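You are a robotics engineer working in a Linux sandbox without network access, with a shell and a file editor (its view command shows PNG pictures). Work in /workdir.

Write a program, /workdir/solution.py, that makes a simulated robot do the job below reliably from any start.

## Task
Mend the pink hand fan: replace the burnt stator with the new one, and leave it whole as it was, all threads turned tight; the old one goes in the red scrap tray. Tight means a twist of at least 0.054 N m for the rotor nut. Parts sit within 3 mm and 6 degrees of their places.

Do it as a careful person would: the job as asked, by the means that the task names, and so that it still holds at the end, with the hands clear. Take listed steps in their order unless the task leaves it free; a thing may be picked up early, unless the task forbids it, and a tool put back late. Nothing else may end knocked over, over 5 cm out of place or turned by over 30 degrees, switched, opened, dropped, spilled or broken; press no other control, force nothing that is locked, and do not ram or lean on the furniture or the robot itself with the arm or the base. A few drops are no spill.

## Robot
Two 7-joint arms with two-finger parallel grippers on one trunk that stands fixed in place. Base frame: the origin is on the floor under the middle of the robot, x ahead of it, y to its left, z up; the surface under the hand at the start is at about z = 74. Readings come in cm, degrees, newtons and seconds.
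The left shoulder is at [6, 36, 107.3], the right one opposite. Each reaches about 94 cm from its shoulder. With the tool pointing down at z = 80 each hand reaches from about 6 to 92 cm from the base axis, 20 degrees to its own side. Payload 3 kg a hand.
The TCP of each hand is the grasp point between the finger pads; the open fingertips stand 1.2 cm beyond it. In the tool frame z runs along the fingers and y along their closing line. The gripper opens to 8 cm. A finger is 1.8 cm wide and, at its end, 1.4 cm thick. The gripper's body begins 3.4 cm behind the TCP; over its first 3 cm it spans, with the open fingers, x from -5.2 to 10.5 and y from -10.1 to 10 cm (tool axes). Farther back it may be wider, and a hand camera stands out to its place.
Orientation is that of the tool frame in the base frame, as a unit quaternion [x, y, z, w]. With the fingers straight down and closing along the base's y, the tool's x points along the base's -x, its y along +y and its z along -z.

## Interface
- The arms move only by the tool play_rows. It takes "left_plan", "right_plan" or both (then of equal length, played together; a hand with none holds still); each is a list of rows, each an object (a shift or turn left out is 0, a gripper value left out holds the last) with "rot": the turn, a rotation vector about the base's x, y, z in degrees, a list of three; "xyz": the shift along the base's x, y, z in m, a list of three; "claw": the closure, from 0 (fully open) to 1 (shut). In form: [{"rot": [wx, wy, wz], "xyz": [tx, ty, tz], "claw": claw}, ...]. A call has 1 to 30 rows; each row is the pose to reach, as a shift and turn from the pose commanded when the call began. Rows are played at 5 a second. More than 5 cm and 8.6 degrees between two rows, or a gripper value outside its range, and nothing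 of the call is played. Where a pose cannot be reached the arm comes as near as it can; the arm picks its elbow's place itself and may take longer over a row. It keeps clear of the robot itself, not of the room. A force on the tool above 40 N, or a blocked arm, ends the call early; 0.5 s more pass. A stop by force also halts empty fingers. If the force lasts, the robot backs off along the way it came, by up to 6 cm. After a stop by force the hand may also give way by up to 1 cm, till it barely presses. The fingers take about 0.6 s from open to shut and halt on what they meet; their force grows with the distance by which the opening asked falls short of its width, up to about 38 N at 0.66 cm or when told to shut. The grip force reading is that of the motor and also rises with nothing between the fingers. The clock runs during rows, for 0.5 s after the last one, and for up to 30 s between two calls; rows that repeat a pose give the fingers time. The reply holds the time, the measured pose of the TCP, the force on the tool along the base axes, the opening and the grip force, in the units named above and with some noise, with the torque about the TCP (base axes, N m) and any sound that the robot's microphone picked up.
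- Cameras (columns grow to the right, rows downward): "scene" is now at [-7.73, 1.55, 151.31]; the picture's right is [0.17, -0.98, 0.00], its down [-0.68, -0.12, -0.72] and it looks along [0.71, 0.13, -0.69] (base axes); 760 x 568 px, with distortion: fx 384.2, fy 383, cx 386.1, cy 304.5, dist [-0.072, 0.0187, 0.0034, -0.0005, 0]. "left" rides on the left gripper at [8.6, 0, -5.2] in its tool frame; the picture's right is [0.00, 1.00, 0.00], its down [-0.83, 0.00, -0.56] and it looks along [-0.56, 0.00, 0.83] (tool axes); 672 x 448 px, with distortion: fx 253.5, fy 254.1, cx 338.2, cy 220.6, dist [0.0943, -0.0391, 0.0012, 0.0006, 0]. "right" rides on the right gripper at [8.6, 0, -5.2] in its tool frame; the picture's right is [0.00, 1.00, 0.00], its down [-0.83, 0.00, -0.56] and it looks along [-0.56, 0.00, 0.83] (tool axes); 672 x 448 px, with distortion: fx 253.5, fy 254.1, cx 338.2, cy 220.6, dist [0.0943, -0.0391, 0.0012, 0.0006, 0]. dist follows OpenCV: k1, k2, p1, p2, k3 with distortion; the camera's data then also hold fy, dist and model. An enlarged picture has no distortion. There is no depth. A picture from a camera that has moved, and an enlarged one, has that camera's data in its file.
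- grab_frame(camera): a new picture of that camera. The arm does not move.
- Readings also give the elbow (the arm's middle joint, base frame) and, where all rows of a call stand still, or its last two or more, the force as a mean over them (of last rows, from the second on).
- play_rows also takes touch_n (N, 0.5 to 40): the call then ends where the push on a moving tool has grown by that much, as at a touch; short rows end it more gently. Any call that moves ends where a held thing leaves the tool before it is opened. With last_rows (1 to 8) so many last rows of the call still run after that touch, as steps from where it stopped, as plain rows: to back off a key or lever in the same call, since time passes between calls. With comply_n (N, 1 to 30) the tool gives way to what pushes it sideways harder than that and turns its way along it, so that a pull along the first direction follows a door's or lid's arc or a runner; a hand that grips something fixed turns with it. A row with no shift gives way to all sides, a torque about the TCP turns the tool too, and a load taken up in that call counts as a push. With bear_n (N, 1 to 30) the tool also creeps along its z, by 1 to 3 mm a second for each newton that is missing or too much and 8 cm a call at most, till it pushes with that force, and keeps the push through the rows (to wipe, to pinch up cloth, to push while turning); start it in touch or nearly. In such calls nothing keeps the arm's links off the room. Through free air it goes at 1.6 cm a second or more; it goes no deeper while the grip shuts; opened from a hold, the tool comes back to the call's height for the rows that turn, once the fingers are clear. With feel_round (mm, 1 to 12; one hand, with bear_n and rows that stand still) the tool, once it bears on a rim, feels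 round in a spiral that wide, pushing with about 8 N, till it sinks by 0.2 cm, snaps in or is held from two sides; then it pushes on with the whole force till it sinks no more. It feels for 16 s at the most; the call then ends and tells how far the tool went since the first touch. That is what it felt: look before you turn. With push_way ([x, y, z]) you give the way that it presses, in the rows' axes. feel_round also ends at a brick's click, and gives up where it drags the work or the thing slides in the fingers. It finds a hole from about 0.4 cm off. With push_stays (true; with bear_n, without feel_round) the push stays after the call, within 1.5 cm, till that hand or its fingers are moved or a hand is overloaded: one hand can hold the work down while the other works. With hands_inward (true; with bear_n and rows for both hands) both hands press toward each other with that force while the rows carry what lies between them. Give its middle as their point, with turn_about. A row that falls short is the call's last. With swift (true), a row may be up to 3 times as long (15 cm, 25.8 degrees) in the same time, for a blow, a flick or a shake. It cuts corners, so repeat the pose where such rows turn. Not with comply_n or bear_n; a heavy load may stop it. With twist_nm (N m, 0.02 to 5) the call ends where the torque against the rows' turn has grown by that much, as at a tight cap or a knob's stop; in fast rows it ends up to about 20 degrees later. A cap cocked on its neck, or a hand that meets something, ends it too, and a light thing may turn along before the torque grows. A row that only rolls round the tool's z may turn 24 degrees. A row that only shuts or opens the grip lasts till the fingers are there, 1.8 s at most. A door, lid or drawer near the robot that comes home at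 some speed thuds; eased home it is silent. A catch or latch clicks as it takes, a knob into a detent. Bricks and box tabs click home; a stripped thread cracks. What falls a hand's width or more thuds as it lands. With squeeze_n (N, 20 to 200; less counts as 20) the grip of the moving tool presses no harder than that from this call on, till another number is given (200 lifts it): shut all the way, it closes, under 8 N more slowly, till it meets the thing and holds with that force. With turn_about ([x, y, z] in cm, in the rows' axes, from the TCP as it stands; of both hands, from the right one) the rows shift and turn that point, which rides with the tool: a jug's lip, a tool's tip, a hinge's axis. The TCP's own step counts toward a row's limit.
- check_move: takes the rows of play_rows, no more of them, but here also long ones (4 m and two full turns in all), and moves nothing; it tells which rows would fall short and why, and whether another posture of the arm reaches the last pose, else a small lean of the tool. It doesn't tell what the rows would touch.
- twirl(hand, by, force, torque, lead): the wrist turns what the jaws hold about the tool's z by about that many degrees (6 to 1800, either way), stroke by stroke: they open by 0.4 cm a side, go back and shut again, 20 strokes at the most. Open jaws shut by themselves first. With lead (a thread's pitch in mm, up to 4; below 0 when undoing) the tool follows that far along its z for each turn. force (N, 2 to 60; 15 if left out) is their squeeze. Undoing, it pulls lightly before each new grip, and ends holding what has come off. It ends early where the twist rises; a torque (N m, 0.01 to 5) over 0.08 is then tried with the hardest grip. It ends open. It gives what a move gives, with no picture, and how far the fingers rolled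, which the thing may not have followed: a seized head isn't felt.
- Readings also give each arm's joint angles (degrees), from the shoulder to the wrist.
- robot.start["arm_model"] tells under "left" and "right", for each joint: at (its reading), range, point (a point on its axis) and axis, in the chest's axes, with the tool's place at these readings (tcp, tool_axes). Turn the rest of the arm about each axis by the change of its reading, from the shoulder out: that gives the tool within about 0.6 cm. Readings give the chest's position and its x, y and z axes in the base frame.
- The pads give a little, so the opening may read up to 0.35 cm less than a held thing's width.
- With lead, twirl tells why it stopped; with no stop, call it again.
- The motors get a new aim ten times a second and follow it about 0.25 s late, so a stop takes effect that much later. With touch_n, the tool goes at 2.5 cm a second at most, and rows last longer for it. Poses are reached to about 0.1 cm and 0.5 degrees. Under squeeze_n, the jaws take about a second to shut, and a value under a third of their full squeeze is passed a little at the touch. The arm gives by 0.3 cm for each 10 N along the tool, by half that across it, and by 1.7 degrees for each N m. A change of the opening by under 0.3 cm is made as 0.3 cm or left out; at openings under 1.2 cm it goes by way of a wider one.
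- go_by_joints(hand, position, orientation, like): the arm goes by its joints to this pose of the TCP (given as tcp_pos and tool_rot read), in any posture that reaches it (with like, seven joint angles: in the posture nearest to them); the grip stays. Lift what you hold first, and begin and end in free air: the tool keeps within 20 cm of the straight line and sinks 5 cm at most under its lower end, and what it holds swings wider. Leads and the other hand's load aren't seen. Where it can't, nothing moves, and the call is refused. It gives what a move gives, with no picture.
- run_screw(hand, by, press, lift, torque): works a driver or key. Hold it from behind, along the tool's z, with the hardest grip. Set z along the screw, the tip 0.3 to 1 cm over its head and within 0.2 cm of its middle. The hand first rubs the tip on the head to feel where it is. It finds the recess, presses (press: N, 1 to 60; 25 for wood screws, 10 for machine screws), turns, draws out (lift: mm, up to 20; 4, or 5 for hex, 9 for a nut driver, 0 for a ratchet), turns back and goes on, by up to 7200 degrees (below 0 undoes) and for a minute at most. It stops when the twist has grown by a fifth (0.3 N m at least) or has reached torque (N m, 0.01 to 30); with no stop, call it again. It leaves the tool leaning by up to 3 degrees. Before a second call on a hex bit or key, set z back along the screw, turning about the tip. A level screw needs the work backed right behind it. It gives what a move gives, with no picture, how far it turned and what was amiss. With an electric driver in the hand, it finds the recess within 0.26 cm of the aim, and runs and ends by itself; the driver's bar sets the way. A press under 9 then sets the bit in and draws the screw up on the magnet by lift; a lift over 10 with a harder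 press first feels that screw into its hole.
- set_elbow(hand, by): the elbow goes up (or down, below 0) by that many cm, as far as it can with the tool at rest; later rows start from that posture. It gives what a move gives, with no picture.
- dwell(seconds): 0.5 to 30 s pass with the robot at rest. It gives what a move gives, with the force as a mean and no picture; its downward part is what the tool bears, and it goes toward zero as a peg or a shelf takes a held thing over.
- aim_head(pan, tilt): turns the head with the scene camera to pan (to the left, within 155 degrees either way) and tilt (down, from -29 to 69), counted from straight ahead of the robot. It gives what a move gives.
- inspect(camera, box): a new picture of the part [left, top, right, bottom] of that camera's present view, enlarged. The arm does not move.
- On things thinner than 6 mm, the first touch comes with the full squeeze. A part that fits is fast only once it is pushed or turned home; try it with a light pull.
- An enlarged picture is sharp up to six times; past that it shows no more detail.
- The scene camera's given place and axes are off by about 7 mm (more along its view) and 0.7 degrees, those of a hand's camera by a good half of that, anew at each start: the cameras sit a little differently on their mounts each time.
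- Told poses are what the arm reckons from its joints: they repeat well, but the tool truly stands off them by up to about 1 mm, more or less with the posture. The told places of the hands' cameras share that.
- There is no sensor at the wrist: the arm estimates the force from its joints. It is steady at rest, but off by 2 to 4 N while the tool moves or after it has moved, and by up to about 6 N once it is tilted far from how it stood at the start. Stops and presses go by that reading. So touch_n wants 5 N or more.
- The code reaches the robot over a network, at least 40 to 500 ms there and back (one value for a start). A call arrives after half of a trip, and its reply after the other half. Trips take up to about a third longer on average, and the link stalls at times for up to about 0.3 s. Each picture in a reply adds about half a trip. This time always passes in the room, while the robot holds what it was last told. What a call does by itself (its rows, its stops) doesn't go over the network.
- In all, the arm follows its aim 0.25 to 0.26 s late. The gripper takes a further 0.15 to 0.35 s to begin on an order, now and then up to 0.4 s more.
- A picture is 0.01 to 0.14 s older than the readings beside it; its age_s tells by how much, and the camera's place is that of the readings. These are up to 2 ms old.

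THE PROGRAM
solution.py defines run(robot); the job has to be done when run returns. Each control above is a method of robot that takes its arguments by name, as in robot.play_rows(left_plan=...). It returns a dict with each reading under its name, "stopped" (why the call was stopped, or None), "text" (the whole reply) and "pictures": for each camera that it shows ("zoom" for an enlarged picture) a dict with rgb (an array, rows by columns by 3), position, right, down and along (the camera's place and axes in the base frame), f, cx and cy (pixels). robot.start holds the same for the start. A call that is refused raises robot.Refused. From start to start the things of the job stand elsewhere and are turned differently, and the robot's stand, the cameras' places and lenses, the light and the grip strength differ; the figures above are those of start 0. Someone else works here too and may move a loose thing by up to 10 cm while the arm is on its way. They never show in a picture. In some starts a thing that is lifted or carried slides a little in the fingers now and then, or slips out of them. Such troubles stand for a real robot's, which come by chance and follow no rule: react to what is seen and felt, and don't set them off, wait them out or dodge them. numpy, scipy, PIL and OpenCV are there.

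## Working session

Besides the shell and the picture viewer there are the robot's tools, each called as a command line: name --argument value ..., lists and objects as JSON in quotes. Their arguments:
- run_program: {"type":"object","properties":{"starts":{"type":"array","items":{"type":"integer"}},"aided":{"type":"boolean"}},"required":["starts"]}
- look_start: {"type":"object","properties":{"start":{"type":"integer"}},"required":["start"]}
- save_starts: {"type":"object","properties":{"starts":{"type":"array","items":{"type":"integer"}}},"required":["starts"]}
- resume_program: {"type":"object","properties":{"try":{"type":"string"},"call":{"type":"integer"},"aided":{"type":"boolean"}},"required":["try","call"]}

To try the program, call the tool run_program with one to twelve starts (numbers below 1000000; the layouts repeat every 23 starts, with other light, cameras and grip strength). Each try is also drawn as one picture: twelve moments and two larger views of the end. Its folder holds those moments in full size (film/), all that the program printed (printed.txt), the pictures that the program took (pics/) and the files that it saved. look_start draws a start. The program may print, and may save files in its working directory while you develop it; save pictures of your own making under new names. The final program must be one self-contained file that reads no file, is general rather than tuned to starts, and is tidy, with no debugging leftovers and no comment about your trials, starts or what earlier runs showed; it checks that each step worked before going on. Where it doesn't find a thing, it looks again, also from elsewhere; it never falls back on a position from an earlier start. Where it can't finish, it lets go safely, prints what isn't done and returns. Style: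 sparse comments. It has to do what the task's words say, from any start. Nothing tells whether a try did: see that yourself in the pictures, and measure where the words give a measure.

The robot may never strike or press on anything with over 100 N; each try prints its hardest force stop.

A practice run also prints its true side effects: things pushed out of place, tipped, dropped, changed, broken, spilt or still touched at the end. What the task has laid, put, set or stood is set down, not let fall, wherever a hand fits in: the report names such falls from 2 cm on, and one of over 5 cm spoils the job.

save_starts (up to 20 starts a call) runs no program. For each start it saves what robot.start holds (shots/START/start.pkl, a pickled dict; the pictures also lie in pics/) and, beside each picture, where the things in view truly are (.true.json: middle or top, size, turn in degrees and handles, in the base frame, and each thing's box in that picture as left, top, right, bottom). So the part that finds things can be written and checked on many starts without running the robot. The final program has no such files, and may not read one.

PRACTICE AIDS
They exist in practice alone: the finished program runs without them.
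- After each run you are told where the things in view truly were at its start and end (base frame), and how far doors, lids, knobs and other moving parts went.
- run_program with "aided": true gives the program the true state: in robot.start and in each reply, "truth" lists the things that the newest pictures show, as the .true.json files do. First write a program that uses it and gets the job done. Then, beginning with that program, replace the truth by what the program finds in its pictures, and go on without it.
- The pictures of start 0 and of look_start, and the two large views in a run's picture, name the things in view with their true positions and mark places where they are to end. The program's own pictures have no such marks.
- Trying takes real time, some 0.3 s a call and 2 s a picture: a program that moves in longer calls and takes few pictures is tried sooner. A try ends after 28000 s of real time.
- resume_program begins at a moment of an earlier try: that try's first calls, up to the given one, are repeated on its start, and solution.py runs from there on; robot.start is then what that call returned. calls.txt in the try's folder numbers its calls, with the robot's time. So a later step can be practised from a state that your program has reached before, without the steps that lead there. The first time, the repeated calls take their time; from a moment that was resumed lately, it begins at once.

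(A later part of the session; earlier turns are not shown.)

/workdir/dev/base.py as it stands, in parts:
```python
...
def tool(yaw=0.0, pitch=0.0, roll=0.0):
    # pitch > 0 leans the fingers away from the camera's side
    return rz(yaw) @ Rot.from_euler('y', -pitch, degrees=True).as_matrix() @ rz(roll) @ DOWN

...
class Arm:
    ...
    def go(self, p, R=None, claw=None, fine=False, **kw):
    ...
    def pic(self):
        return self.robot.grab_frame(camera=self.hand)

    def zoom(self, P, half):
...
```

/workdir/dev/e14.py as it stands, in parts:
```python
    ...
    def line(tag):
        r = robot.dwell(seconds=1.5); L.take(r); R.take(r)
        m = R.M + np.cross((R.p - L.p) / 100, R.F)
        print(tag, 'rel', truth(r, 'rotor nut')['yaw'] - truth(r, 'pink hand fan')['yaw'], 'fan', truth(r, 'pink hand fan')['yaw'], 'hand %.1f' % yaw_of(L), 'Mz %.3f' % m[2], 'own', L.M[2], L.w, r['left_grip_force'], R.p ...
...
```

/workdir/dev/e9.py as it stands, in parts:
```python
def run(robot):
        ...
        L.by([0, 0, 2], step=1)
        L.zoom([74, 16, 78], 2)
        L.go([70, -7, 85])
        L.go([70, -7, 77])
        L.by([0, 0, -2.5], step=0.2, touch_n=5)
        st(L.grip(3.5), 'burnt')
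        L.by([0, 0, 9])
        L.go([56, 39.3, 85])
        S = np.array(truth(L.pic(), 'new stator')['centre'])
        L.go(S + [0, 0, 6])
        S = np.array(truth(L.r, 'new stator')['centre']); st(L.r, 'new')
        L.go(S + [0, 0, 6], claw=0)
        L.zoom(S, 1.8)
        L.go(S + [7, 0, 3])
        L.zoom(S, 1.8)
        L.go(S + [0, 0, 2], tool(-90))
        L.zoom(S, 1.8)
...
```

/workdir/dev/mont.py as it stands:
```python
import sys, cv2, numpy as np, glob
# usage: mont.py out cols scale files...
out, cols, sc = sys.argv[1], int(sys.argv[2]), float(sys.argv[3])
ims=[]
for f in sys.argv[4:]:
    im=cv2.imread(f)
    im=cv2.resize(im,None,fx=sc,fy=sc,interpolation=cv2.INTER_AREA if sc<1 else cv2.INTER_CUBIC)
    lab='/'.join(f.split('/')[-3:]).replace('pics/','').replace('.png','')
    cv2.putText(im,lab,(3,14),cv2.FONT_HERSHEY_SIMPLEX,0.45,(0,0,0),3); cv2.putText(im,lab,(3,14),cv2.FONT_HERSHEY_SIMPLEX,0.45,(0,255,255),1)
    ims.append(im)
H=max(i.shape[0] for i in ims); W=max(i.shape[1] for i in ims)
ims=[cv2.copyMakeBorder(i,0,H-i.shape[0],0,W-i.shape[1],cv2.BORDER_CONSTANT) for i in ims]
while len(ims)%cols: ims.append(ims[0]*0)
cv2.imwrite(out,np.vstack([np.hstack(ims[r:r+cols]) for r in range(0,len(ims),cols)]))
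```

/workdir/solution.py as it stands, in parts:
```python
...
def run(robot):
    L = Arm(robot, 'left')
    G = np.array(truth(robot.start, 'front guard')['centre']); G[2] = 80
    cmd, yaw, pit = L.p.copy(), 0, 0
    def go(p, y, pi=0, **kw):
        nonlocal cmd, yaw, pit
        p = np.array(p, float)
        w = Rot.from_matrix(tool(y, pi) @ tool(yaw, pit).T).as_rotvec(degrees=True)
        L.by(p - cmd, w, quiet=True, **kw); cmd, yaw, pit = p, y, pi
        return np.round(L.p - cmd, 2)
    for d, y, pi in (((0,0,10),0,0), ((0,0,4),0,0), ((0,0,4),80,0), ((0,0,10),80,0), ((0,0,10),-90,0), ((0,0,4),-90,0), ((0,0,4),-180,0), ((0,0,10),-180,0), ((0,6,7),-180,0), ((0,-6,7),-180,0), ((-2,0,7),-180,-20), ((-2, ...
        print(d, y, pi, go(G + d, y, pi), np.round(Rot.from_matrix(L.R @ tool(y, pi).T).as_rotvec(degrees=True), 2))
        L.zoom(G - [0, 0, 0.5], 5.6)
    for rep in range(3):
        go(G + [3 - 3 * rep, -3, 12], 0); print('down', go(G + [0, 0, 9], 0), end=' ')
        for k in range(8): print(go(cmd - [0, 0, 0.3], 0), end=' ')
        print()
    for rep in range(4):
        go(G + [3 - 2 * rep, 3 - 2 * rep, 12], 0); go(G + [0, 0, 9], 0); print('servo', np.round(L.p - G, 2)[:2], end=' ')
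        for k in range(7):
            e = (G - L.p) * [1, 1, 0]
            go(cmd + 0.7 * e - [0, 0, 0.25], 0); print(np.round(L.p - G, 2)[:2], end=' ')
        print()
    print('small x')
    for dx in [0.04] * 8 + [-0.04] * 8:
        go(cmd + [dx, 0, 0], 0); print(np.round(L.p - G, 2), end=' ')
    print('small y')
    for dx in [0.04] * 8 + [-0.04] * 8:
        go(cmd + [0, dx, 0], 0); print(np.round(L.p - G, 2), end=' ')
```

View /workdir/view/a.png

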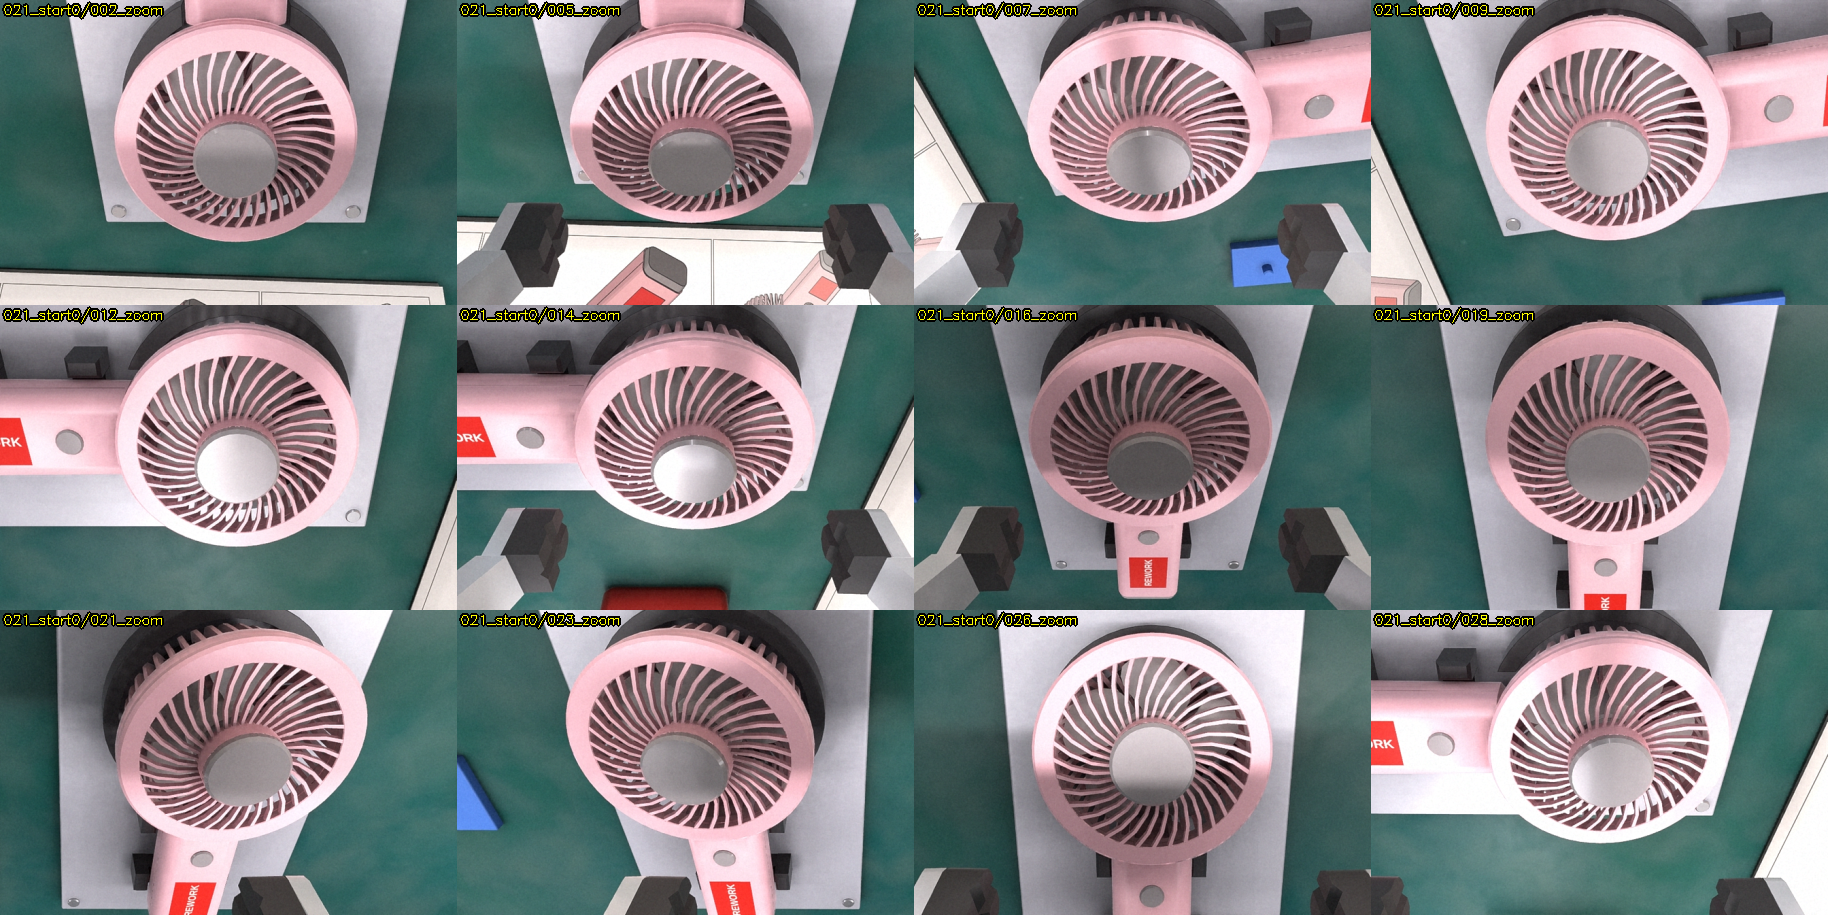

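```bash
cd /workdir; cat > dev/vt.py <<'E'
import json, glob, numpy as np, cv2
from scipy.spatial.transform import Rotation as Rot
from scipy.optimize import least_squares
from scipy.ndimage import gaussian_filter1d, gaussian_filter
def load(path):
    path = path.replace('.png', '')
    d = json.load(open(path + '.json')); d['rgb'] = cv2.imread(path + '.png')[..., ::-1].copy(); return d
class View:
    def __init__(self, picture, error=np.zeros(6)):
        self.picture = picture
        self.rgb = cv2.GaussianBlur(picture['rgb'].astype(np.float32), (0, 0), 0.7)
        self.focal = np.array([picture['f'], picture.get('fy', picture['f'])])
        self.middle = np.array([picture['cx'], picture['cy']])
        self.dist = np.array(picture.get('dist', np.zeros(5)), float)
        self.correct(error)
    def correct(self, error):
        axes = Rot.from_matrix(np.array([self.picture[k] for k in ('right', 'down', 'along')], float).T).as_matrix()
        self.origin = np.array(self.picture['position'], float) + axes @ error[:3]
        self.axes = axes @ Rot.from_rotvec(error[3:], degrees=True).as_matrix()
    def pixels(self, points):
        q = (np.asarray(points, float) - self.origin) @ self.axes
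        depth = np.maximum(q[..., 2], 1e-3)
        x, y = np.clip(q[..., 0] / depth, -2, 2), np.clip(q[..., 1] / depth, -2, 2)
        k1, k2, p1, p2, k3 = self.dist
        r = x * x + y * y
        g = 1 + np.minimum(r, 2.6) * (k1 + np.minimum(r, 2.6) * k2)
        return np.stack([x * g + 2 * p1 * x * y + p2 * (r + 2 * x * x), y * g + p1 * (r + 2 * y * y) + 2 * p2 * x * y], -1) * self.focal + self.middle
    def sample(self, points, image=None):
        uv = self.pixels(points).astype(np.float32)
        return cv2.remap(self.rgb if image is None else image, uv[..., 0], uv[..., 1], cv2.INTER_LINEAR, borderValue=[np.nan] * 4)
    def onto(self, rays, z):
        d = rays @ self.axes.T
        return self.origin + d * ((z - self.origin[2]) / d[:, 2])[:, None]
def plan(v, c, half, n=500):
    g = np.linspace(half, -half, n); X, Y = np.meshgrid(g, g, indexing='ij')
    return v.sample(np.array(c) + np.stack([X, Y, 0 * X], -1))
def edges(v, c, r, reach, arc=(0, 180), n=120, sign=0):
    away = np.arctan2(*(c - v.origin)[1::-1])
    a = np.linspace(-np.pi, np.pi, n, endpoint=False); a = a[(np.abs(a) >= np.radians(arc[0])) & (np.abs(a) <= np.radians(arc[1]))]
    u = np.stack([np.cos(a + away), np.sin(a + away), 0 * a], -1)
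    px = np.linalg.norm(c - v.origin) / v.focal[0]
    m = int(reach / px * 2) + 5
    o = np.arange(-m, m + 1) * px / 2
    prof = v.sample(c + u[:, None] * (r + o)[None, :, None])
    prof = gaussian_filter1d(prof, 0.7, axis=0, mode='nearest')
    g = gaussian_filter1d(prof, 1.5, axis=1, order=1, mode='nearest')
    s = np.nan_to_num(np.linalg.norm(g, axis=2))
    if sign: s *= np.sign(np.nan_to_num(g.sum(2))) == sign
    peak = (s[:, 1:-1] > s[:, :-2]) & (s[:, 1:-1] >= s[:, 2:]) & (np.abs(o[1:-1]) <= reach)
    sc = peak * np.sqrt(s[:, 1:-1]) * np.exp(-0.5 * (o[1:-1] / reach * 1.3) ** 2)
    j = sc.argmax(1) + 1; i = np.arange(len(a))
    ok = (sc.max(1) > 0) & (s[i, j] > 1.0)
    d = 0.5 * (s[i, j - 1] - s[i, j + 1]) / np.minimum(s[i, j - 1] - 2 * s[i, j] + s[i, j + 1], -1e-6)
    P = (c + u * (r + o[j] + d * px / 2)[:, None])[ok]
    return (P - v.origin) @ v.axes, len(a)
def overlay(v, items, rays=()):
    im = cv2.resize(v.picture['rgb'][..., ::-1], None, fx=2, fy=2, interpolation=cv2.INTER_CUBIC)
    a = np.linspace(0, 2 * np.pi, 48)
    for c, r in items:
        for p in v.pixels(c + r * np.stack([np.cos(a), np.sin(a), 0 * a], -1)): cv2.circle(im, tuple(np.round(p * 2 + 0.5).astype(int).tolist()), 1, (0, 255, 0), -1)
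    for q in rays:
        for p in v.pixels(q @ v.axes.T + v.origin): cv2.circle(im, tuple(np.round(p * 2 + 0.5).astype(int).tolist()), 1, (255, 0, 0), -1)
    return im
E
cat > dev/t1.py <<'E'
import sys; sys.path.insert(0,'dev')
from vt import *
fs = sorted(glob.glob('runs/021_start0/pics/*zoom.png'))
V = [View(load(f)) for f in fs]
# rough per-view offsets from the cap
def search(v, c, circles, half=1.0, res=0.03):
    tot = 0
    k = int(half / res)
    for r, dz in circles:
        n = int((r + half) / res) + 2
        g = np.arange(-n, n + 1) * res; X, Y = np.meshgrid(g, g, indexing='ij')
        im = np.log(v.sample(c + np.stack([X, Y, 0 * X + dz], -1)) + 20)
        gx, gy = (np.nan_to_num(gaussian_filter(im, (1.5, 1.5, 0), order=o)) for o in ((1, 0, 0), (0, 1, 0)))
        for a in np.linspace(0, 2 * np.pi, 72, endpoint=False):
            i, j = n + int(round(r * np.cos(a) / res)), n + int(round(r * np.sin(a) / res))
            w = np.s_[i - k:i + k + 1, j - k:j + k + 1]
            tot = tot + np.tanh(np.linalg.norm(gx[w] * np.cos(a) + gy[w] * np.sin(a), axis=2) * 15) - 0.5*np.tanh(np.linalg.norm(gy[w] * np.cos(a) - gx[w] * np.sin(a), axis=2) * 15)
    i, j = np.unravel_index(tot.argmax(), tot.shape)
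    return c + [(i - k) * res, (j - k) * res, 0], tot.max() / 72 / len(circles)
C = [search(v, np.array([74, 16, 80.6]), [(1.5, 0)]) for v in V]
for c in C: print(np.round(c[0], 2), round(c[1], 2))
E = [edges(v, c[0], 1.5, 0.08)[0] for v, c in zip(V, C)]
def res(x):
    out = []
    for v, e in zip(V, E):
        v.correct(x[:6]); out.append(np.linalg.norm(v.onto(e, x[8])[:, :2] - x[6:8], axis=1) - x[9])
    return out
r = least_squares(lambda x: np.concatenate(res(x)), [0, 0, 0, 0, 0, 0, 74, 16, 80.6, 1.5], loss='soft_l1', f_scale=0.015)
print(np.round(r.x, 3), [round(float(np.median(np.abs(e))), 3) for e in res(r.x)])
np.save('dev/err0.npy', r.x)
cv2.imwrite('view/a.png', np.hstack([overlay(V[i], [(r.x[6:9], r.x[9]), (r.x[6:9] - [0, 0, 1.0], 4.6), (r.x[6:9] - [0, 0, 1.0], 3.7)])[:, 250:1150] for i in (1, 10)]))
E
python3 dev/t1.py
```

```text
[73.76 16.27 80.6 ] 0.48
[73.49 16.24 80.6 ] 0.49
[73.55 15.37 80.6 ] 0.45
[73.61 15.7  80.6 ] 0.46
[74.39 16.15 80.6 ] 0.54
[74.36 16.48 80.6 ] 0.56
[74.6  15.67 80.6 ] 0.49
[74.27 15.76 80.6 ] 0.48
[74.36 16.21 80.6 ] 0.5
[74.3  15.25 80.6 ] 0.5
[74.12 15.58 80.6 ] 0.46
[74.21 16.36 80.6 ] 0.48
[73.25 16.15 80.6 ] 0.49
[73.64 16.24 80.6 ] 0.48
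[-3.2900e-01 -7.4000e-02 -2.8200e-01  1.2400e-01  2.9000e-02  4.6600e-01
  7.4007e+01  1.5930e+01  7.9916e+01  1.6170e+00] [0.028, 0.034, 0.049, 0.038, 0.075, 0.046, 0.05, 0.059, 0.116, 0.035, 0.045, 0.047, 0.069, 0.027]
```

View /workdir/view/a.png

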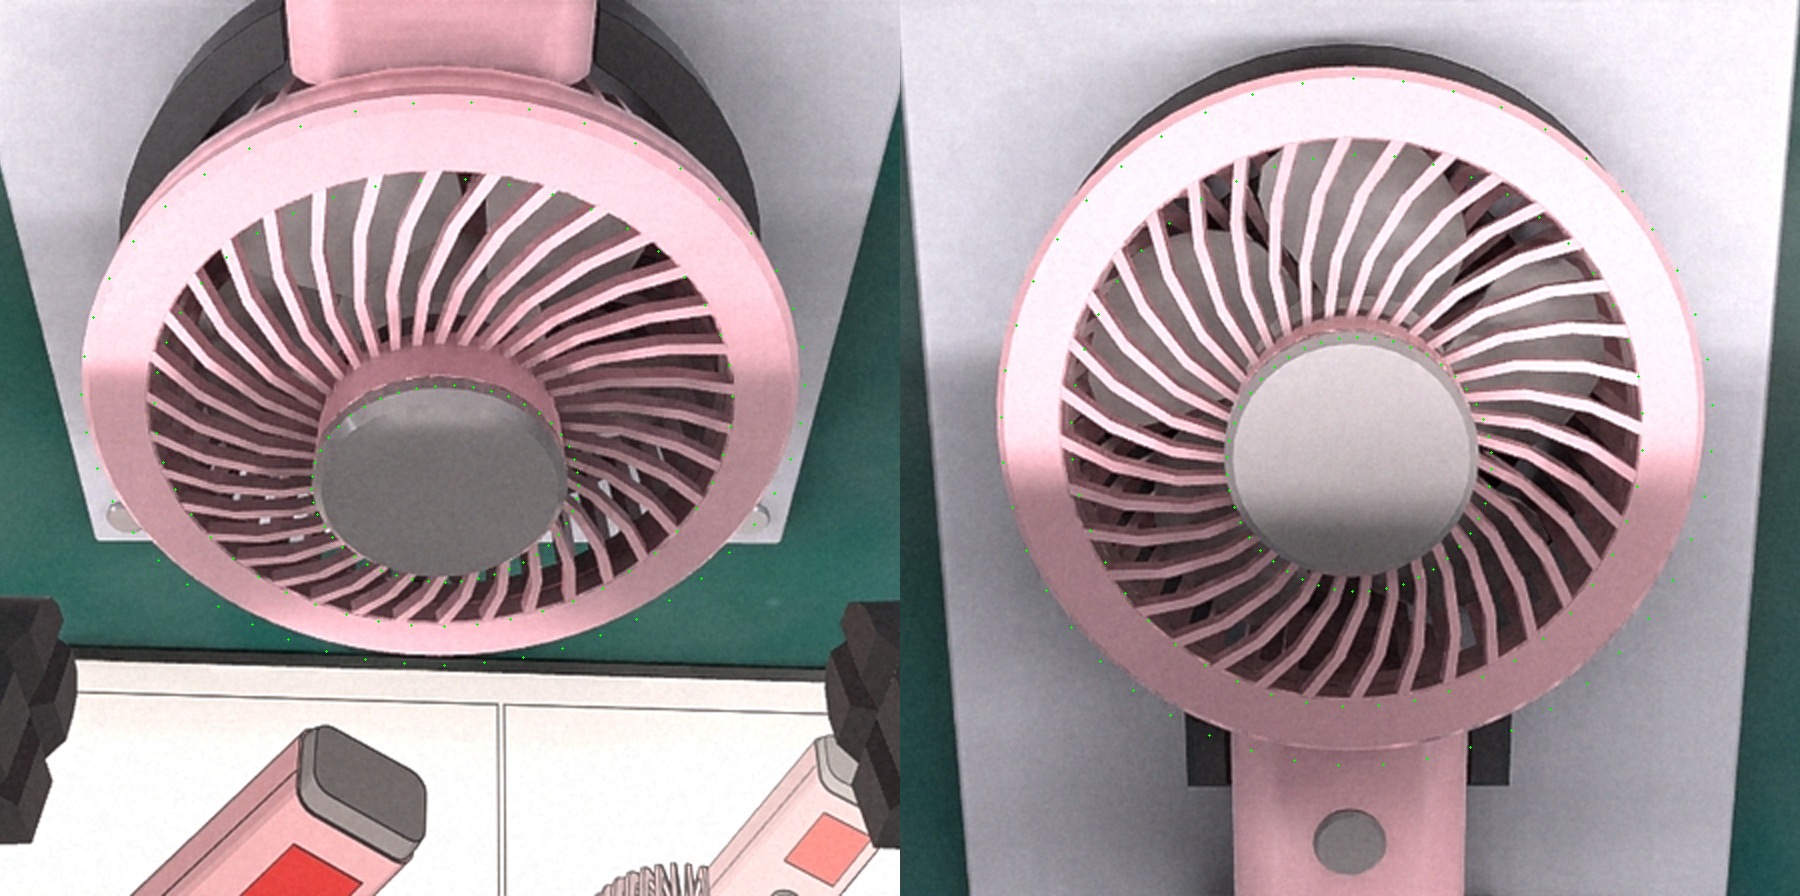

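```bash
cd /workdir; cat > dev/t2.py <<'E'
import sys; sys.path.insert(0,'dev')
from vt import *
ims=[]
for s in (2,3,13,7,10,12,9,15):
    v=View(load(f'shots/{s}/pics/000_scene'))
    T={t['name']:t for f in glob.glob(f'shots/{s}/pics/*.true.json') for t in json.load(open(f))['things']}
    G=np.array(T['front guard']['centre']); S=np.array(T['new stator']['centre'])
    c=np.array([G[0]+5,G[1],74]); half=25; n=450
    im=np.nan_to_num(plan(v,c,half,n))[...,::-1].astype(np.uint8).copy()
    f=lambda p:(int((half-(p[1]-c[1]))/2/half*n),int((half-(p[0]-c[0]))/2/half*n))
    cv2.circle(im,f(G),int(4.6/2/half*n),(0,255,255),1); cv2.circle(im,f(S),int(1.2/2/half*n),(0,255,255),1)
    for k in range(-15,30,5):
        y=f([G[0]+k,0])[1]; cv2.line(im,(0,y),(450,y),(255,255,0),1) if k in (10,15,20) else None; cv2.putText(im,str(k),(2,y),0,0.4,(255,255,0))
    cv2.putText(im,str(s),(400,440),0,0.7,(0,255,255),2)
    ims.append(im)
cv2.imwrite('view/a.png',np.vstack([np.hstack(ims[:4]),np.hstack(ims[4:])]))
E
python3 dev/t2.py
cat > dev/e16.py <<'E'
def run(robot):
    L, R = Arm(robot, 'left'), Arm(robot, 'right')
    L.go([55, 12, 100], tool(0), claw=0.55)
    R.go([55, -22, 103], tool(90, 56))
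    R.pic()
    robot.inspect(camera='right', box=[200, 60, 470, 240])
    L.go([55, 12, 100], tool(-90))
    R.pic()
    L.go([55, 12, 100], tool(-180))
    R.pic()
    robot.inspect(camera='scene', box=[280, 130, 520, 310])
E
cat dev/base.py dev/e16.py > solution.py
```

```text
(no output)
```

View /workdir/view/a.png

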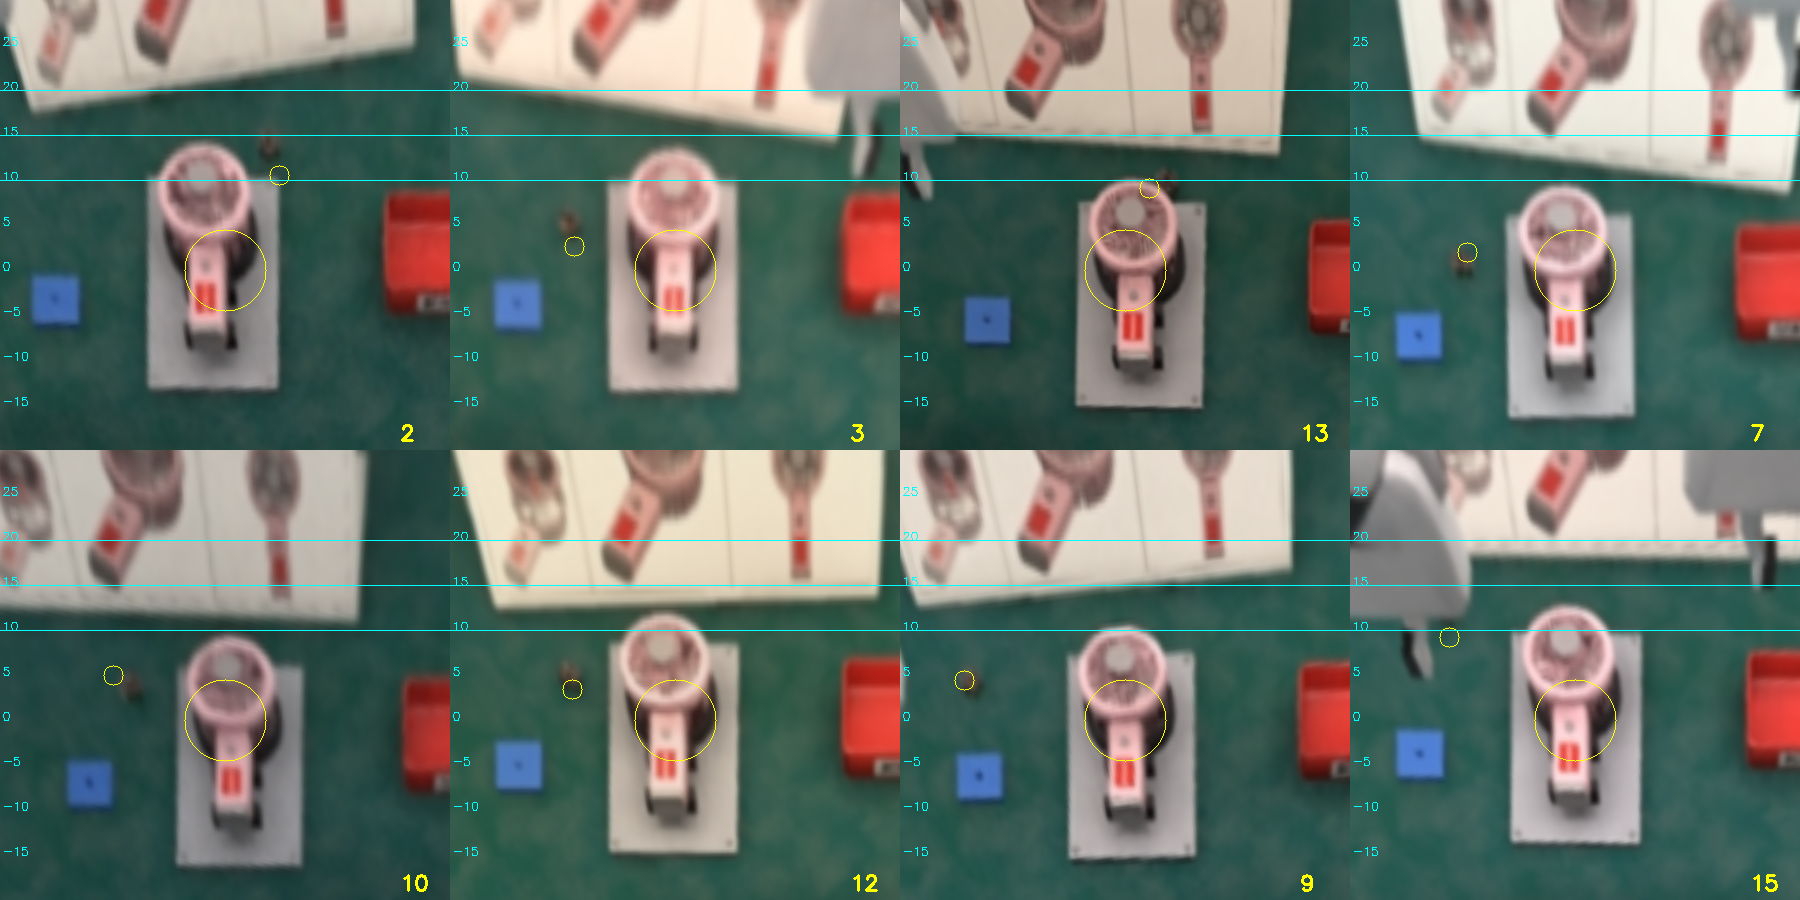

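run_program --starts '[0]' --aided true

```text
start 0: the program ran to its end; ended at 13 s after 9 calls; force stops 0; side effects: none; picture: runs/022_start0/film.png
truly, at the start (base frame, cm): new stator middle [55.9, 39.3, 74.6], turned -10.0 degrees; white rotor middle [74.2, 16.0, 77.8], turned -90.0 degrees; front guard middle [74.0, 16.0, 79.6], turned -90.0 degrees; rework scrap top [72.0, -9.0, 74.4], turned -90.0 degrees; red scrap tray middle [72.0, -9.0, 75.5], turned -90.0 degrees; spare part peg middle [68.0, 33.0, 74.6], turned -90.0 degrees; pink hand fan middle [69.9, 16.0, 77.2], turned -90.0 degrees
truly, at the end (base frame, cm): new stator middle [55.9, 39.3, 74.6], turned -10.0 degrees; white rotor middle [74.2, 16.0, 77.8], turned -90.0 degrees; front guard middle [74.0, 16.0, 79.6], turned -90.0 degrees; rework scrap top [72.0, -9.0, 74.4], turned -90.0 degrees; pink hand fan middle [69.9, 16.0, 77.2], turned -90.0 degrees; red scrap tray middle [72.0, -9.0, 75.5], turned -90.0 degrees; spare part peg middle [68.0, 33.0, 74.6], turned -90.0 degrees; leaflet middle [94.7, 7.0, 87.3], turned -92.0 degrees
t=2.2 left pos [55.01, 11.98, 100.03] F [-0.2, -1.5, 0.2] M [0.17, -0.01, -0.21] w 3.63 g 0.1 stop None
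t=5.5 right pos [55.01, -22.02, 103.04] F [0.2, -1.2, 0.6] M [0.4, 0.27, 0.15] w 8.0 g 0.1 stop None
t=8.9 left pos [55.02, 12.08, 99.94] F [0.3, -0.7, 0.6] M [0.12, 0.19, 0.05] w 3.63 g 0.1 stop None
t=12.1 left pos [54.98, 11.96, 100.06] F [-0.8, -1.4, 0.0] M [0.07, 0.06, -0.04] w 3.63 g 0.0 stop None
```

```bash
cd /workdir; cat > dev/t3.py <<'E'
import sys; sys.path.insert(0,'dev')
from vt import *
ims=[]
for f in sorted(glob.glob('runs/022_start0/pics/*_right.png'))[1:]:
    v=View(load(f)); n=600; half=15
    g=np.linspace(-half,half,n); Z,X=np.meshgrid(-g+108,g+55,indexing='ij')
    im=np.nan_to_num(v.sample(np.stack([X,0*X+12,Z],-1)))[...,::-1].astype(np.uint8).copy()
    for k in range(-14,15,2):
        p=int((k+half)/2/half*n); cv2.line(im,(p,0),(p,n),(0,120,120),1); cv2.putText(im,str(k),(p,12),0,0.35,(0,255,255))
        cv2.line(im,(0,p),(n,p),(0,120,120),1); cv2.putText(im,str(8-k),(0,p),0,0.35,(0,255,255))
    ims.append(im); print(v.origin)
cv2.imwrite('view/a.png',np.hstack(ims))
E
python3 dev/t3.py; python3 dev/mont.py view/b.png 2 1 $(ls runs/022_start0/pics/*zoom.png)
```

```text
[ 55.07 -31.19  98.73]
[ 55.05 -31.18  98.74]
[ 55.04 -31.18  98.74]
```

View /workdir/view/a.png

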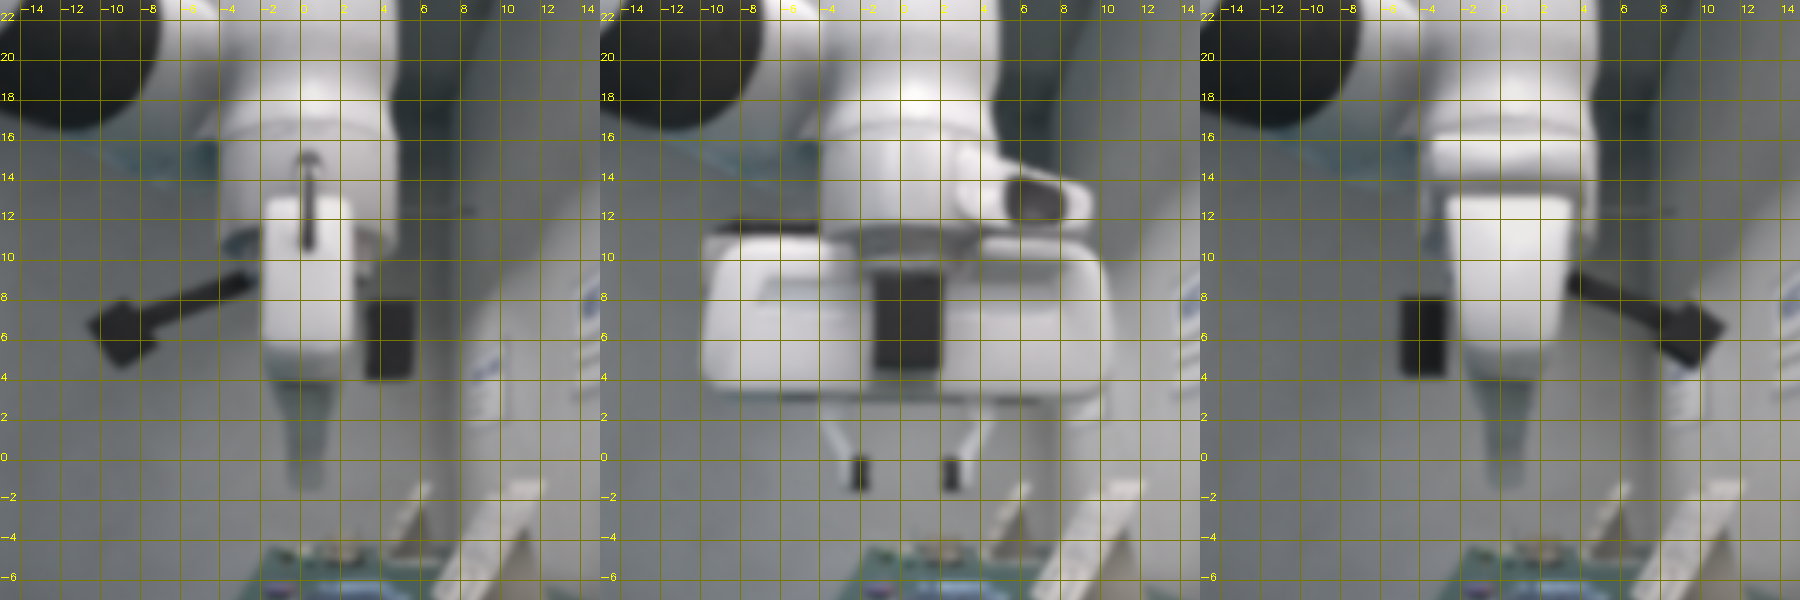

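View /workdir/view/b.png

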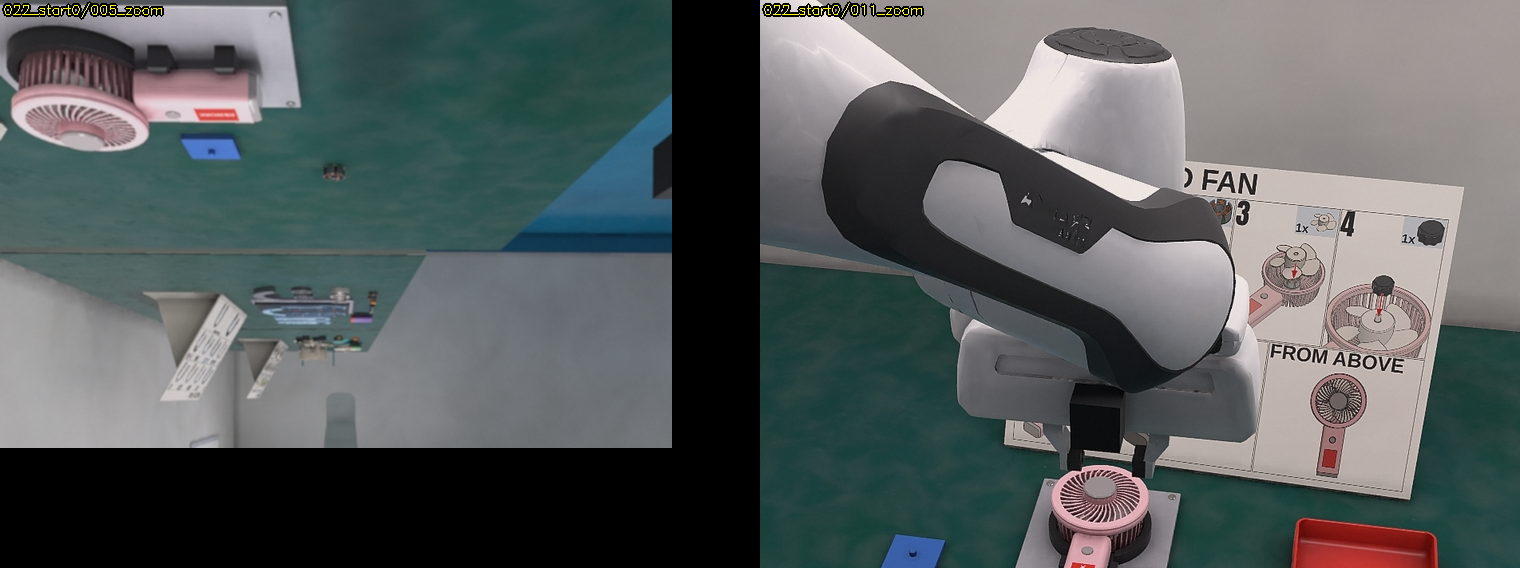

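```bash
mkdir -p /workdir/src; cd /workdir; cat > src/1_core.py <<'E'
"""Replace the burnt stator of the pink hand fan and close the fan again.

Lengths are in cm and angles in degrees, in the base frame unless said otherwise.
"""
import itertools

import cv2
import numpy as np
from scipy.ndimage import gaussian_filter, gaussian_filter1d
from scipy.optimize import least_squares
from scipy.spatial.transform import Rotation

BENCH = 74.0
UP = np.array([0.0, 0.0, 1.0])
NO_ERROR = np.zeros(6)


class Trouble(Exception):
    """A step can't be done."""


class Slipped(Trouble):
    """The held part has left the fingers."""


def at(xy, z):
    return np.array([xy[0], xy[1], z], float)


def way(angle):
    a = np.radians(angle)
    return np.stack([np.cos(a), np.sin(a), 0 * a], -1)


def bearing(v):
    return np.degrees(np.arctan2(v[1], v[0]))


def apart(a, b):
    return np.linalg.norm(np.asarray(a)[..., :2] - np.asarray(b)[..., :2], axis=-1)


def wrap(angle, period=360.0):
    return (angle + period / 2) % period - period / 2


def attitude(yaw, lean=0.0, roll=0.0):
    """Tool axes. All zero: fingers down, camera toward the robot; lean tips the fingers toward the yaw."""
    return Rotation.from_euler('ZYZ', [yaw, -lean, roll], degrees=True).as_matrix() @ np.diag([-1.0, 1.0, -1.0])


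class View:
    """A picture with its camera, corrected by the camera's mounting error."""

    def __init__(self, picture, error=NO_ERROR):
        self.picture = picture
        self.rgb = cv2.GaussianBlur(np.asarray(picture['rgb'], np.float32), (0, 0), 0.7)
        self.focal = np.array([picture['f'], picture.get('fy', picture['f'])])
        self.middle = np.array([picture['cx'], picture['cy']])
        self.dist = np.array(picture.get('dist', np.zeros(5)), float)
        self.told = Rotation.from_matrix(np.array([picture[k] for k in ('right', 'down', 'along')]).T).as_matrix()
        self.correct(error)

    def correct(self, error):
        self.origin = np.array(self.picture['position'], float) + self.told @ error[:3]
        self.axes = self.told @ Rotation.from_rotvec(error[3:], degrees=True).as_matrix()

    def rays(self, points):
        return (np.asarray(points, float) - self.origin) @ self.axes

    def onto(self, rays, z):
        d = rays @ self.axes.T
        return self.origin + d * ((z - self.origin[2]) / d[..., 2:])

    def pixels(self, points):
        return project(self.rays(points), self.focal, self.middle, self.dist)

    def sample(self, points):
        """Colours at a 2-d array of points; NaN outside the picture."""
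        uv = self.pixels(points).astype(np.float32)
        return cv2.remap(self.rgb, uv[..., 0], uv[..., 1], cv2.INTER_LINEAR, borderValue=[np.nan] * 3)


def project(rays, focal, middle, dist):
    x, y = np.moveaxis(np.clip(rays[..., :2] / np.maximum(rays[..., 2:], 1e-3), -3, 3), -1, 0)
    k1, k2, p1, p2, _ = dist
    r = np.minimum(x * x + y * y, 2.6)
    g = 1 + r * (k1 + r * k2)
    return np.stack([x * g + 2 * p1 * x * y + p2 * (r + 2 * x * x),
                     y * g + 2 * p2 * x * y + p1 * (r + 2 * y * y)], -1) * focal + middle


class Hand:
    """One arm: moves to absolute poses by keeping track of the pose last commanded."""

    def __init__(self, robot, name):
        self.robot, self.name = robot, name
        self.side = 1 if name == 'left' else -1
        model = robot.start['arm_model'][name]
        self.shoulder = np.array(robot.start['chest position']) + model['point'][0]
        self.read(robot.start)
        self.aim, self.aim_axes = self.tcp, self.axes
        self.angles = np.array([bearing(-self.axes[:, 0]), 0.0, 0.0])
        self.lens = View(robot.start['pictures'][name])
        self.mount = (self.lens.origin - self.tcp) @ self.axes, self.axes.T @ self.lens.axes
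        self.error = NO_ERROR
        self.load = None

    def read(self, reply):
        self.reply = reply
        self.tcp = np.array(reply[self.name + '_tcp_pos'], float)
        self.axes = Rotation.from_quat(reply[self.name + '_tool_rot']).as_matrix()
        self.opening = reply[self.name + '_gripper_width']
        self.force = np.array(reply[self.name + '_ft_force'], float)

    def play(self, rows, **options):
        self.read(self.robot.play_rows(**{self.name + '_plan': rows}, **options))
        return self.reply['stopped']

    def move(self, point=None, yaw=None, lean=None, roll=None, opening=None, step=4.0, **options):
        """Go straight to a pose; returns whether something stopped the hand on its way."""
        start, first = self.aim, self.angles
        goal = start if point is None else np.array(point, float)
        last = np.array([old if new is None else new for old, new in zip(first, (yaw, lean, roll))], float)
        turn = np.abs(last - first)
        rolling = not (turn[1] or last[1]) and np.linalg.norm(goal - start) < 0.3
        count = max(1, int(np.ceil(max(np.linalg.norm(goal - start) / step, turn.sum() / (20 if rolling else 7.5)))))
        for parts in np.array_split(np.arange(1, count + 1) / count, -(-count // 30)):
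            rows = []
            for t in parts:
                place, self.angles = start + t * (goal - start), first + t * (last - first)
                rotation = Rotation.from_matrix(attitude(*self.angles) @ self.aim_axes.T)
                rows.append({'xyz': ((place - self.aim) / 100).tolist(), 'rot': rotation.as_rotvec(degrees=True).tolist()})
                if opening is not None:
                    rows[-1]['claw'] = 1 - opening / 8
            stopped = self.play(rows, **options)
            if stopped or np.linalg.norm(self.tcp - place) > 0.6:
                self.aim, self.aim_axes = self.tcp, self.axes
                return True
            self.aim, self.aim_axes = place + 0.3 * (self.tcp - place), attitude(*self.angles)
        return False

    def look(self):
        return View(self.robot.grab_frame(camera=self.name)['pictures'][self.name], self.error)

    def zoom(self, point, radius):
        """An enlarged picture of what lies within radius of the point."""
        ray = ((point - self.tcp) @ self.axes - self.mount[0]) @ self.mount[1]
        height, width = self.lens.rgb.shape[:2]
        size = np.array([width, height])
        half = np.clip(self.lens.focal[0] * radius / ray[2] / height, 1 / 12, 1 / 2) * size
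        middle = np.clip(project(ray, self.lens.focal, self.lens.middle, self.lens.dist), half, size - half)
        box = np.r_[middle - half, middle + half].round().astype(int).tolist()
        return View(self.robot.inspect(camera=self.name, box=box)['pictures']['zoom'], self.error)
E
cat > src/2_vision.py <<'E'


# Heights are those of the whole fan in its nest.
LABEL_Z, LABEL_FROM_AXIS, LABEL_AREA = BENCH + 4.4, 9.5, 7.5


def grid(centre, half, step):
    g = np.arange(-round(half / step), round(half / step) + 1) * step
    return centre + np.stack([*np.meshgrid(g, g, indexing='ij'), np.zeros((len(g), len(g)))], -1)


def redness(rgb):
    return np.log((rgb[..., 0] + 8) / (rgb[..., 1] + 8))


def blueness(rgb):
    return np.log((rgb[..., 2] + 8) / (rgb[..., 1] + 8))


def is_mat(rgb):
    return (redness(rgb) < -0.17) & (blueness(rgb) < 0.17)


def blobs(mask):
    count, labels = cv2.connectedComponents(mask.astype(np.uint8))
    return [labels == i for i in range(1, count)]


def find_fixture(view):
    """Rough place of the red label on the fan's handle and the fan's heading, or None."""
    points = grid(np.array([65, 0, LABEL_Z]), 45, 0.25)
    rgb = view.sample(points)
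    along, across = np.meshgrid(np.arange(-10, 16.5, 1), np.arange(-10, 10.5, 1))
    plate = (np.abs(across) < 5.5) & (along > -5.5)
    around = (np.abs(across) > 7.5) | (along < -7.5)
    best, found = 1.6, None
    for blob in blobs((redness(rgb) > 0.45) & (rgb[..., 0] > 70)):
        if not 0.3 * LABEL_AREA < blob.sum() * 0.25 ** 2 < 2.5 * LABEL_AREA:
            continue
        label = points[blob].mean(0)
        for heading in range(-60, 61, 3):
            mat = is_mat(view.sample(at(label, BENCH + 0.5) + along[..., None] * way(heading)
                                     + across[..., None] * way(heading + 90)))
            score = 1 - mat[plate].mean() + mat[around].mean() - abs(heading) / 2000
            if score > best:
                best, found = score, (label, heading)
    return found


def find_label(view, near, within):
    """Middle, size and long direction of the red label, or None."""
    step = (within + 2.2) / 220
    points = grid(at(near, LABEL_Z), within + 2.2, step)
    rgb = view.sample(points)
    red = np.nan_to_num((rgb[..., 0] - rgb[..., 1]) / (rgb[..., 0] + 20), nan=-1)
    level = np.percentile(red, 100 - 40 * LABEL_AREA / step ** 2 / red.size)
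    for _ in range(2):
        outlines = cv2.findContours((red > 0.66 * level).astype(np.uint8), cv2.RETR_EXTERNAL, cv2.CHAIN_APPROX_NONE)[0]
        outlines = [o for o in outlines if 0.75 < cv2.contourArea(o) * step ** 2 / LABEL_AREA < 1.3]
        if level < 0.2 or not outlines:
            return None
        outline = max(outlines, key=cv2.contourArea)
        mask = cv2.fillConvexPoly(np.zeros(red.shape, np.uint8), cv2.convexHull(outline), 1) > 0
        level = np.median(red[mask])
    spread, axes = np.linalg.eigh(np.cov(points[mask][:, :2].T))
    return points[mask].mean(0), np.sqrt(mask.sum()) * step, wrap(bearing(axes[:, 1]), 180)
E
cat > dev/t4.py <<'E'
import sys,json,glob
exec(open('src/1_core.py').read()); exec(open('src/2_vision.py').read())
def load(path):
    path = path.replace('.png', '')
    d = json.load(open(path + '.json')); d['rgb'] = cv2.imread(path + '.png')[..., ::-1].copy(); return d
import time
for s in range(23):
    v=View(load(f'shots/{s}/pics/000_scene'))
    T={t['name']:t for f in glob.glob(f'shots/{s}/pics/*.true.json') for t in json.load(open(f))['things']}
    G=np.array(T['front guard']['centre']); t=time.time(); r=find_fixture(v)
    print(s, r and (np.round(r[0]-G,1)[:2], r[1]), round(time.time()-t,2), end=' | ')
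for f in sorted(glob.glob('runs/021_start0/pics/*zoom.png'))+['runs/004_start0/pics/017_left.png']:
    print(f[-12:], find_label(View(load(f)), [64.5,16], 1.5))
E
python3 dev/t4.py
```

```text
0 (array([-10. ,  -0.3]), 0) 0.04 | 1 (array([-9.8,  0.3]), 0) 0.03 | 2 (array([-7.8,  1.2]), 0) 0.02 | 3 (array([-8.1,  0.2]), 0) 0.02 | 4 (array([-8.1,  1.2]), 0) 0.02 | 5 (array([-10.6,  -1.3]), 0) 0.02 | 6 (array([-7.4,  1. ]), 0) 0.02 | 7 (array([-11.3,   0.4]), 0) 0.03 | 8 None 0.02 | 9 (array([-10.1,  -0.8]), 0) 0.03 | 10 (array([-11.3,  -1.7]), 0) 0.02 | 11 (array([-8.7, -0.2]), 0) 0.03 | 12 (array([-9.5,  0.1]), 0) 0.02 | 13 (array([-10. ,  -1.8]), 0) 0.03 | 14 (array([-9.7, -0.3]), 0) 0.03 | 15 (array([-8.4, -0.2]), 0) 0.02 | 16 (array([-8.7,  0.3]), 0) 0.02 | 17 (array([-9.4,  1.5]), 0) 0.03 | 18 (array([-9. , -0.6]), 0) 0.02 | 19 None 0.02 | 20 (array([-10.3,   0.3]), 0) 0.02 | 21 (array([-11.1,  -0.7]), 0) 0.03 | 22 (array([-10.3,  -0.2]), 0) 0.02 | 002_zoom.png None
005_zoom.png None
007_zoom.png None
009_zoom.png None
012_zoom.png None
014_zoom.png (array([66.69242918, 16.96163832, 78.4       ]), np.float64(3.1678955133449516), np.float64(65.27058526585873))
016_zoom.png None
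019_zoom.png None
021_zoom.png None
023_zoom.png None
026_zoom.png None
028_zoom.png None
031_zoom.png None
033_zoom.png None
017_left.png None
```

```bash
cd /workdir; cat > dev/e17.py <<'E'

def truth(r, name):
    for t in r['truth']:
        if t['name'] == name: return t

def run(robot):
    L, R = Hand(robot, 'left'), Hand(robot, 'right')
    for h in (L, R): h.move([45, 42 * h.side, 100])
    r = robot.grab_frame(camera='scene')
    G = np.array(truth(r, 'front guard')['centre']); S = truth(r, 'new stator')
    label, heading = find_fixture(View(r['pictures']['scene']))
    W = L if G[1] > 0 else R
    W.move(label + 12 * UP); W.zoom(label, 6)
    label = at(G - [9.5, 0, 0], LABEL_Z)
    for yaw, h in ((0, 12), (0, 4), (-90, 4), (-180, 4), (-180, 12)):
        W.move(label + h * UP, yaw * W.side); W.zoom(label, 2.8); print(np.round(W.tcp - label, 2), W.reply[W.name + '_joint angles'])
    W.move(at(G, 96)); print(W.tcp); W.look()
    W.move(at(G, 85)); print(W.tcp, W.reply[W.name + '_joint angles']); W.zoom(at(G, 80), 5.6)
    W.move(yaw=0); W.zoom(at(G, 80), 5.6)
    if G[0] > 78:
        for z in (85, 81, 78):
            t = robot.check_move(**{W.name + '_plan': [{'xyz': [x / 100, 0, (z - 85) / 100]} for x in np.arange(0, 6, 0.25)]})['text']
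            print(z, t[:330])
    W.move(at(G - [8, 0, 0], 96)); W.look()
    if S:
        S = np.array(S['centre'])
        if apart(S, W.shoulder) < 80 and S[0] < G[0] + 6:
            W.move(at(S, 86)); r = W.look()
            S = np.array(truth(W.reply, 'new stator')['centre']); print('stator', S)
            W.zoom(S, 3)
E
cat src/1_core.py src/2_vision.py dev/e17.py > solution.py
```

```text
(no output)
```

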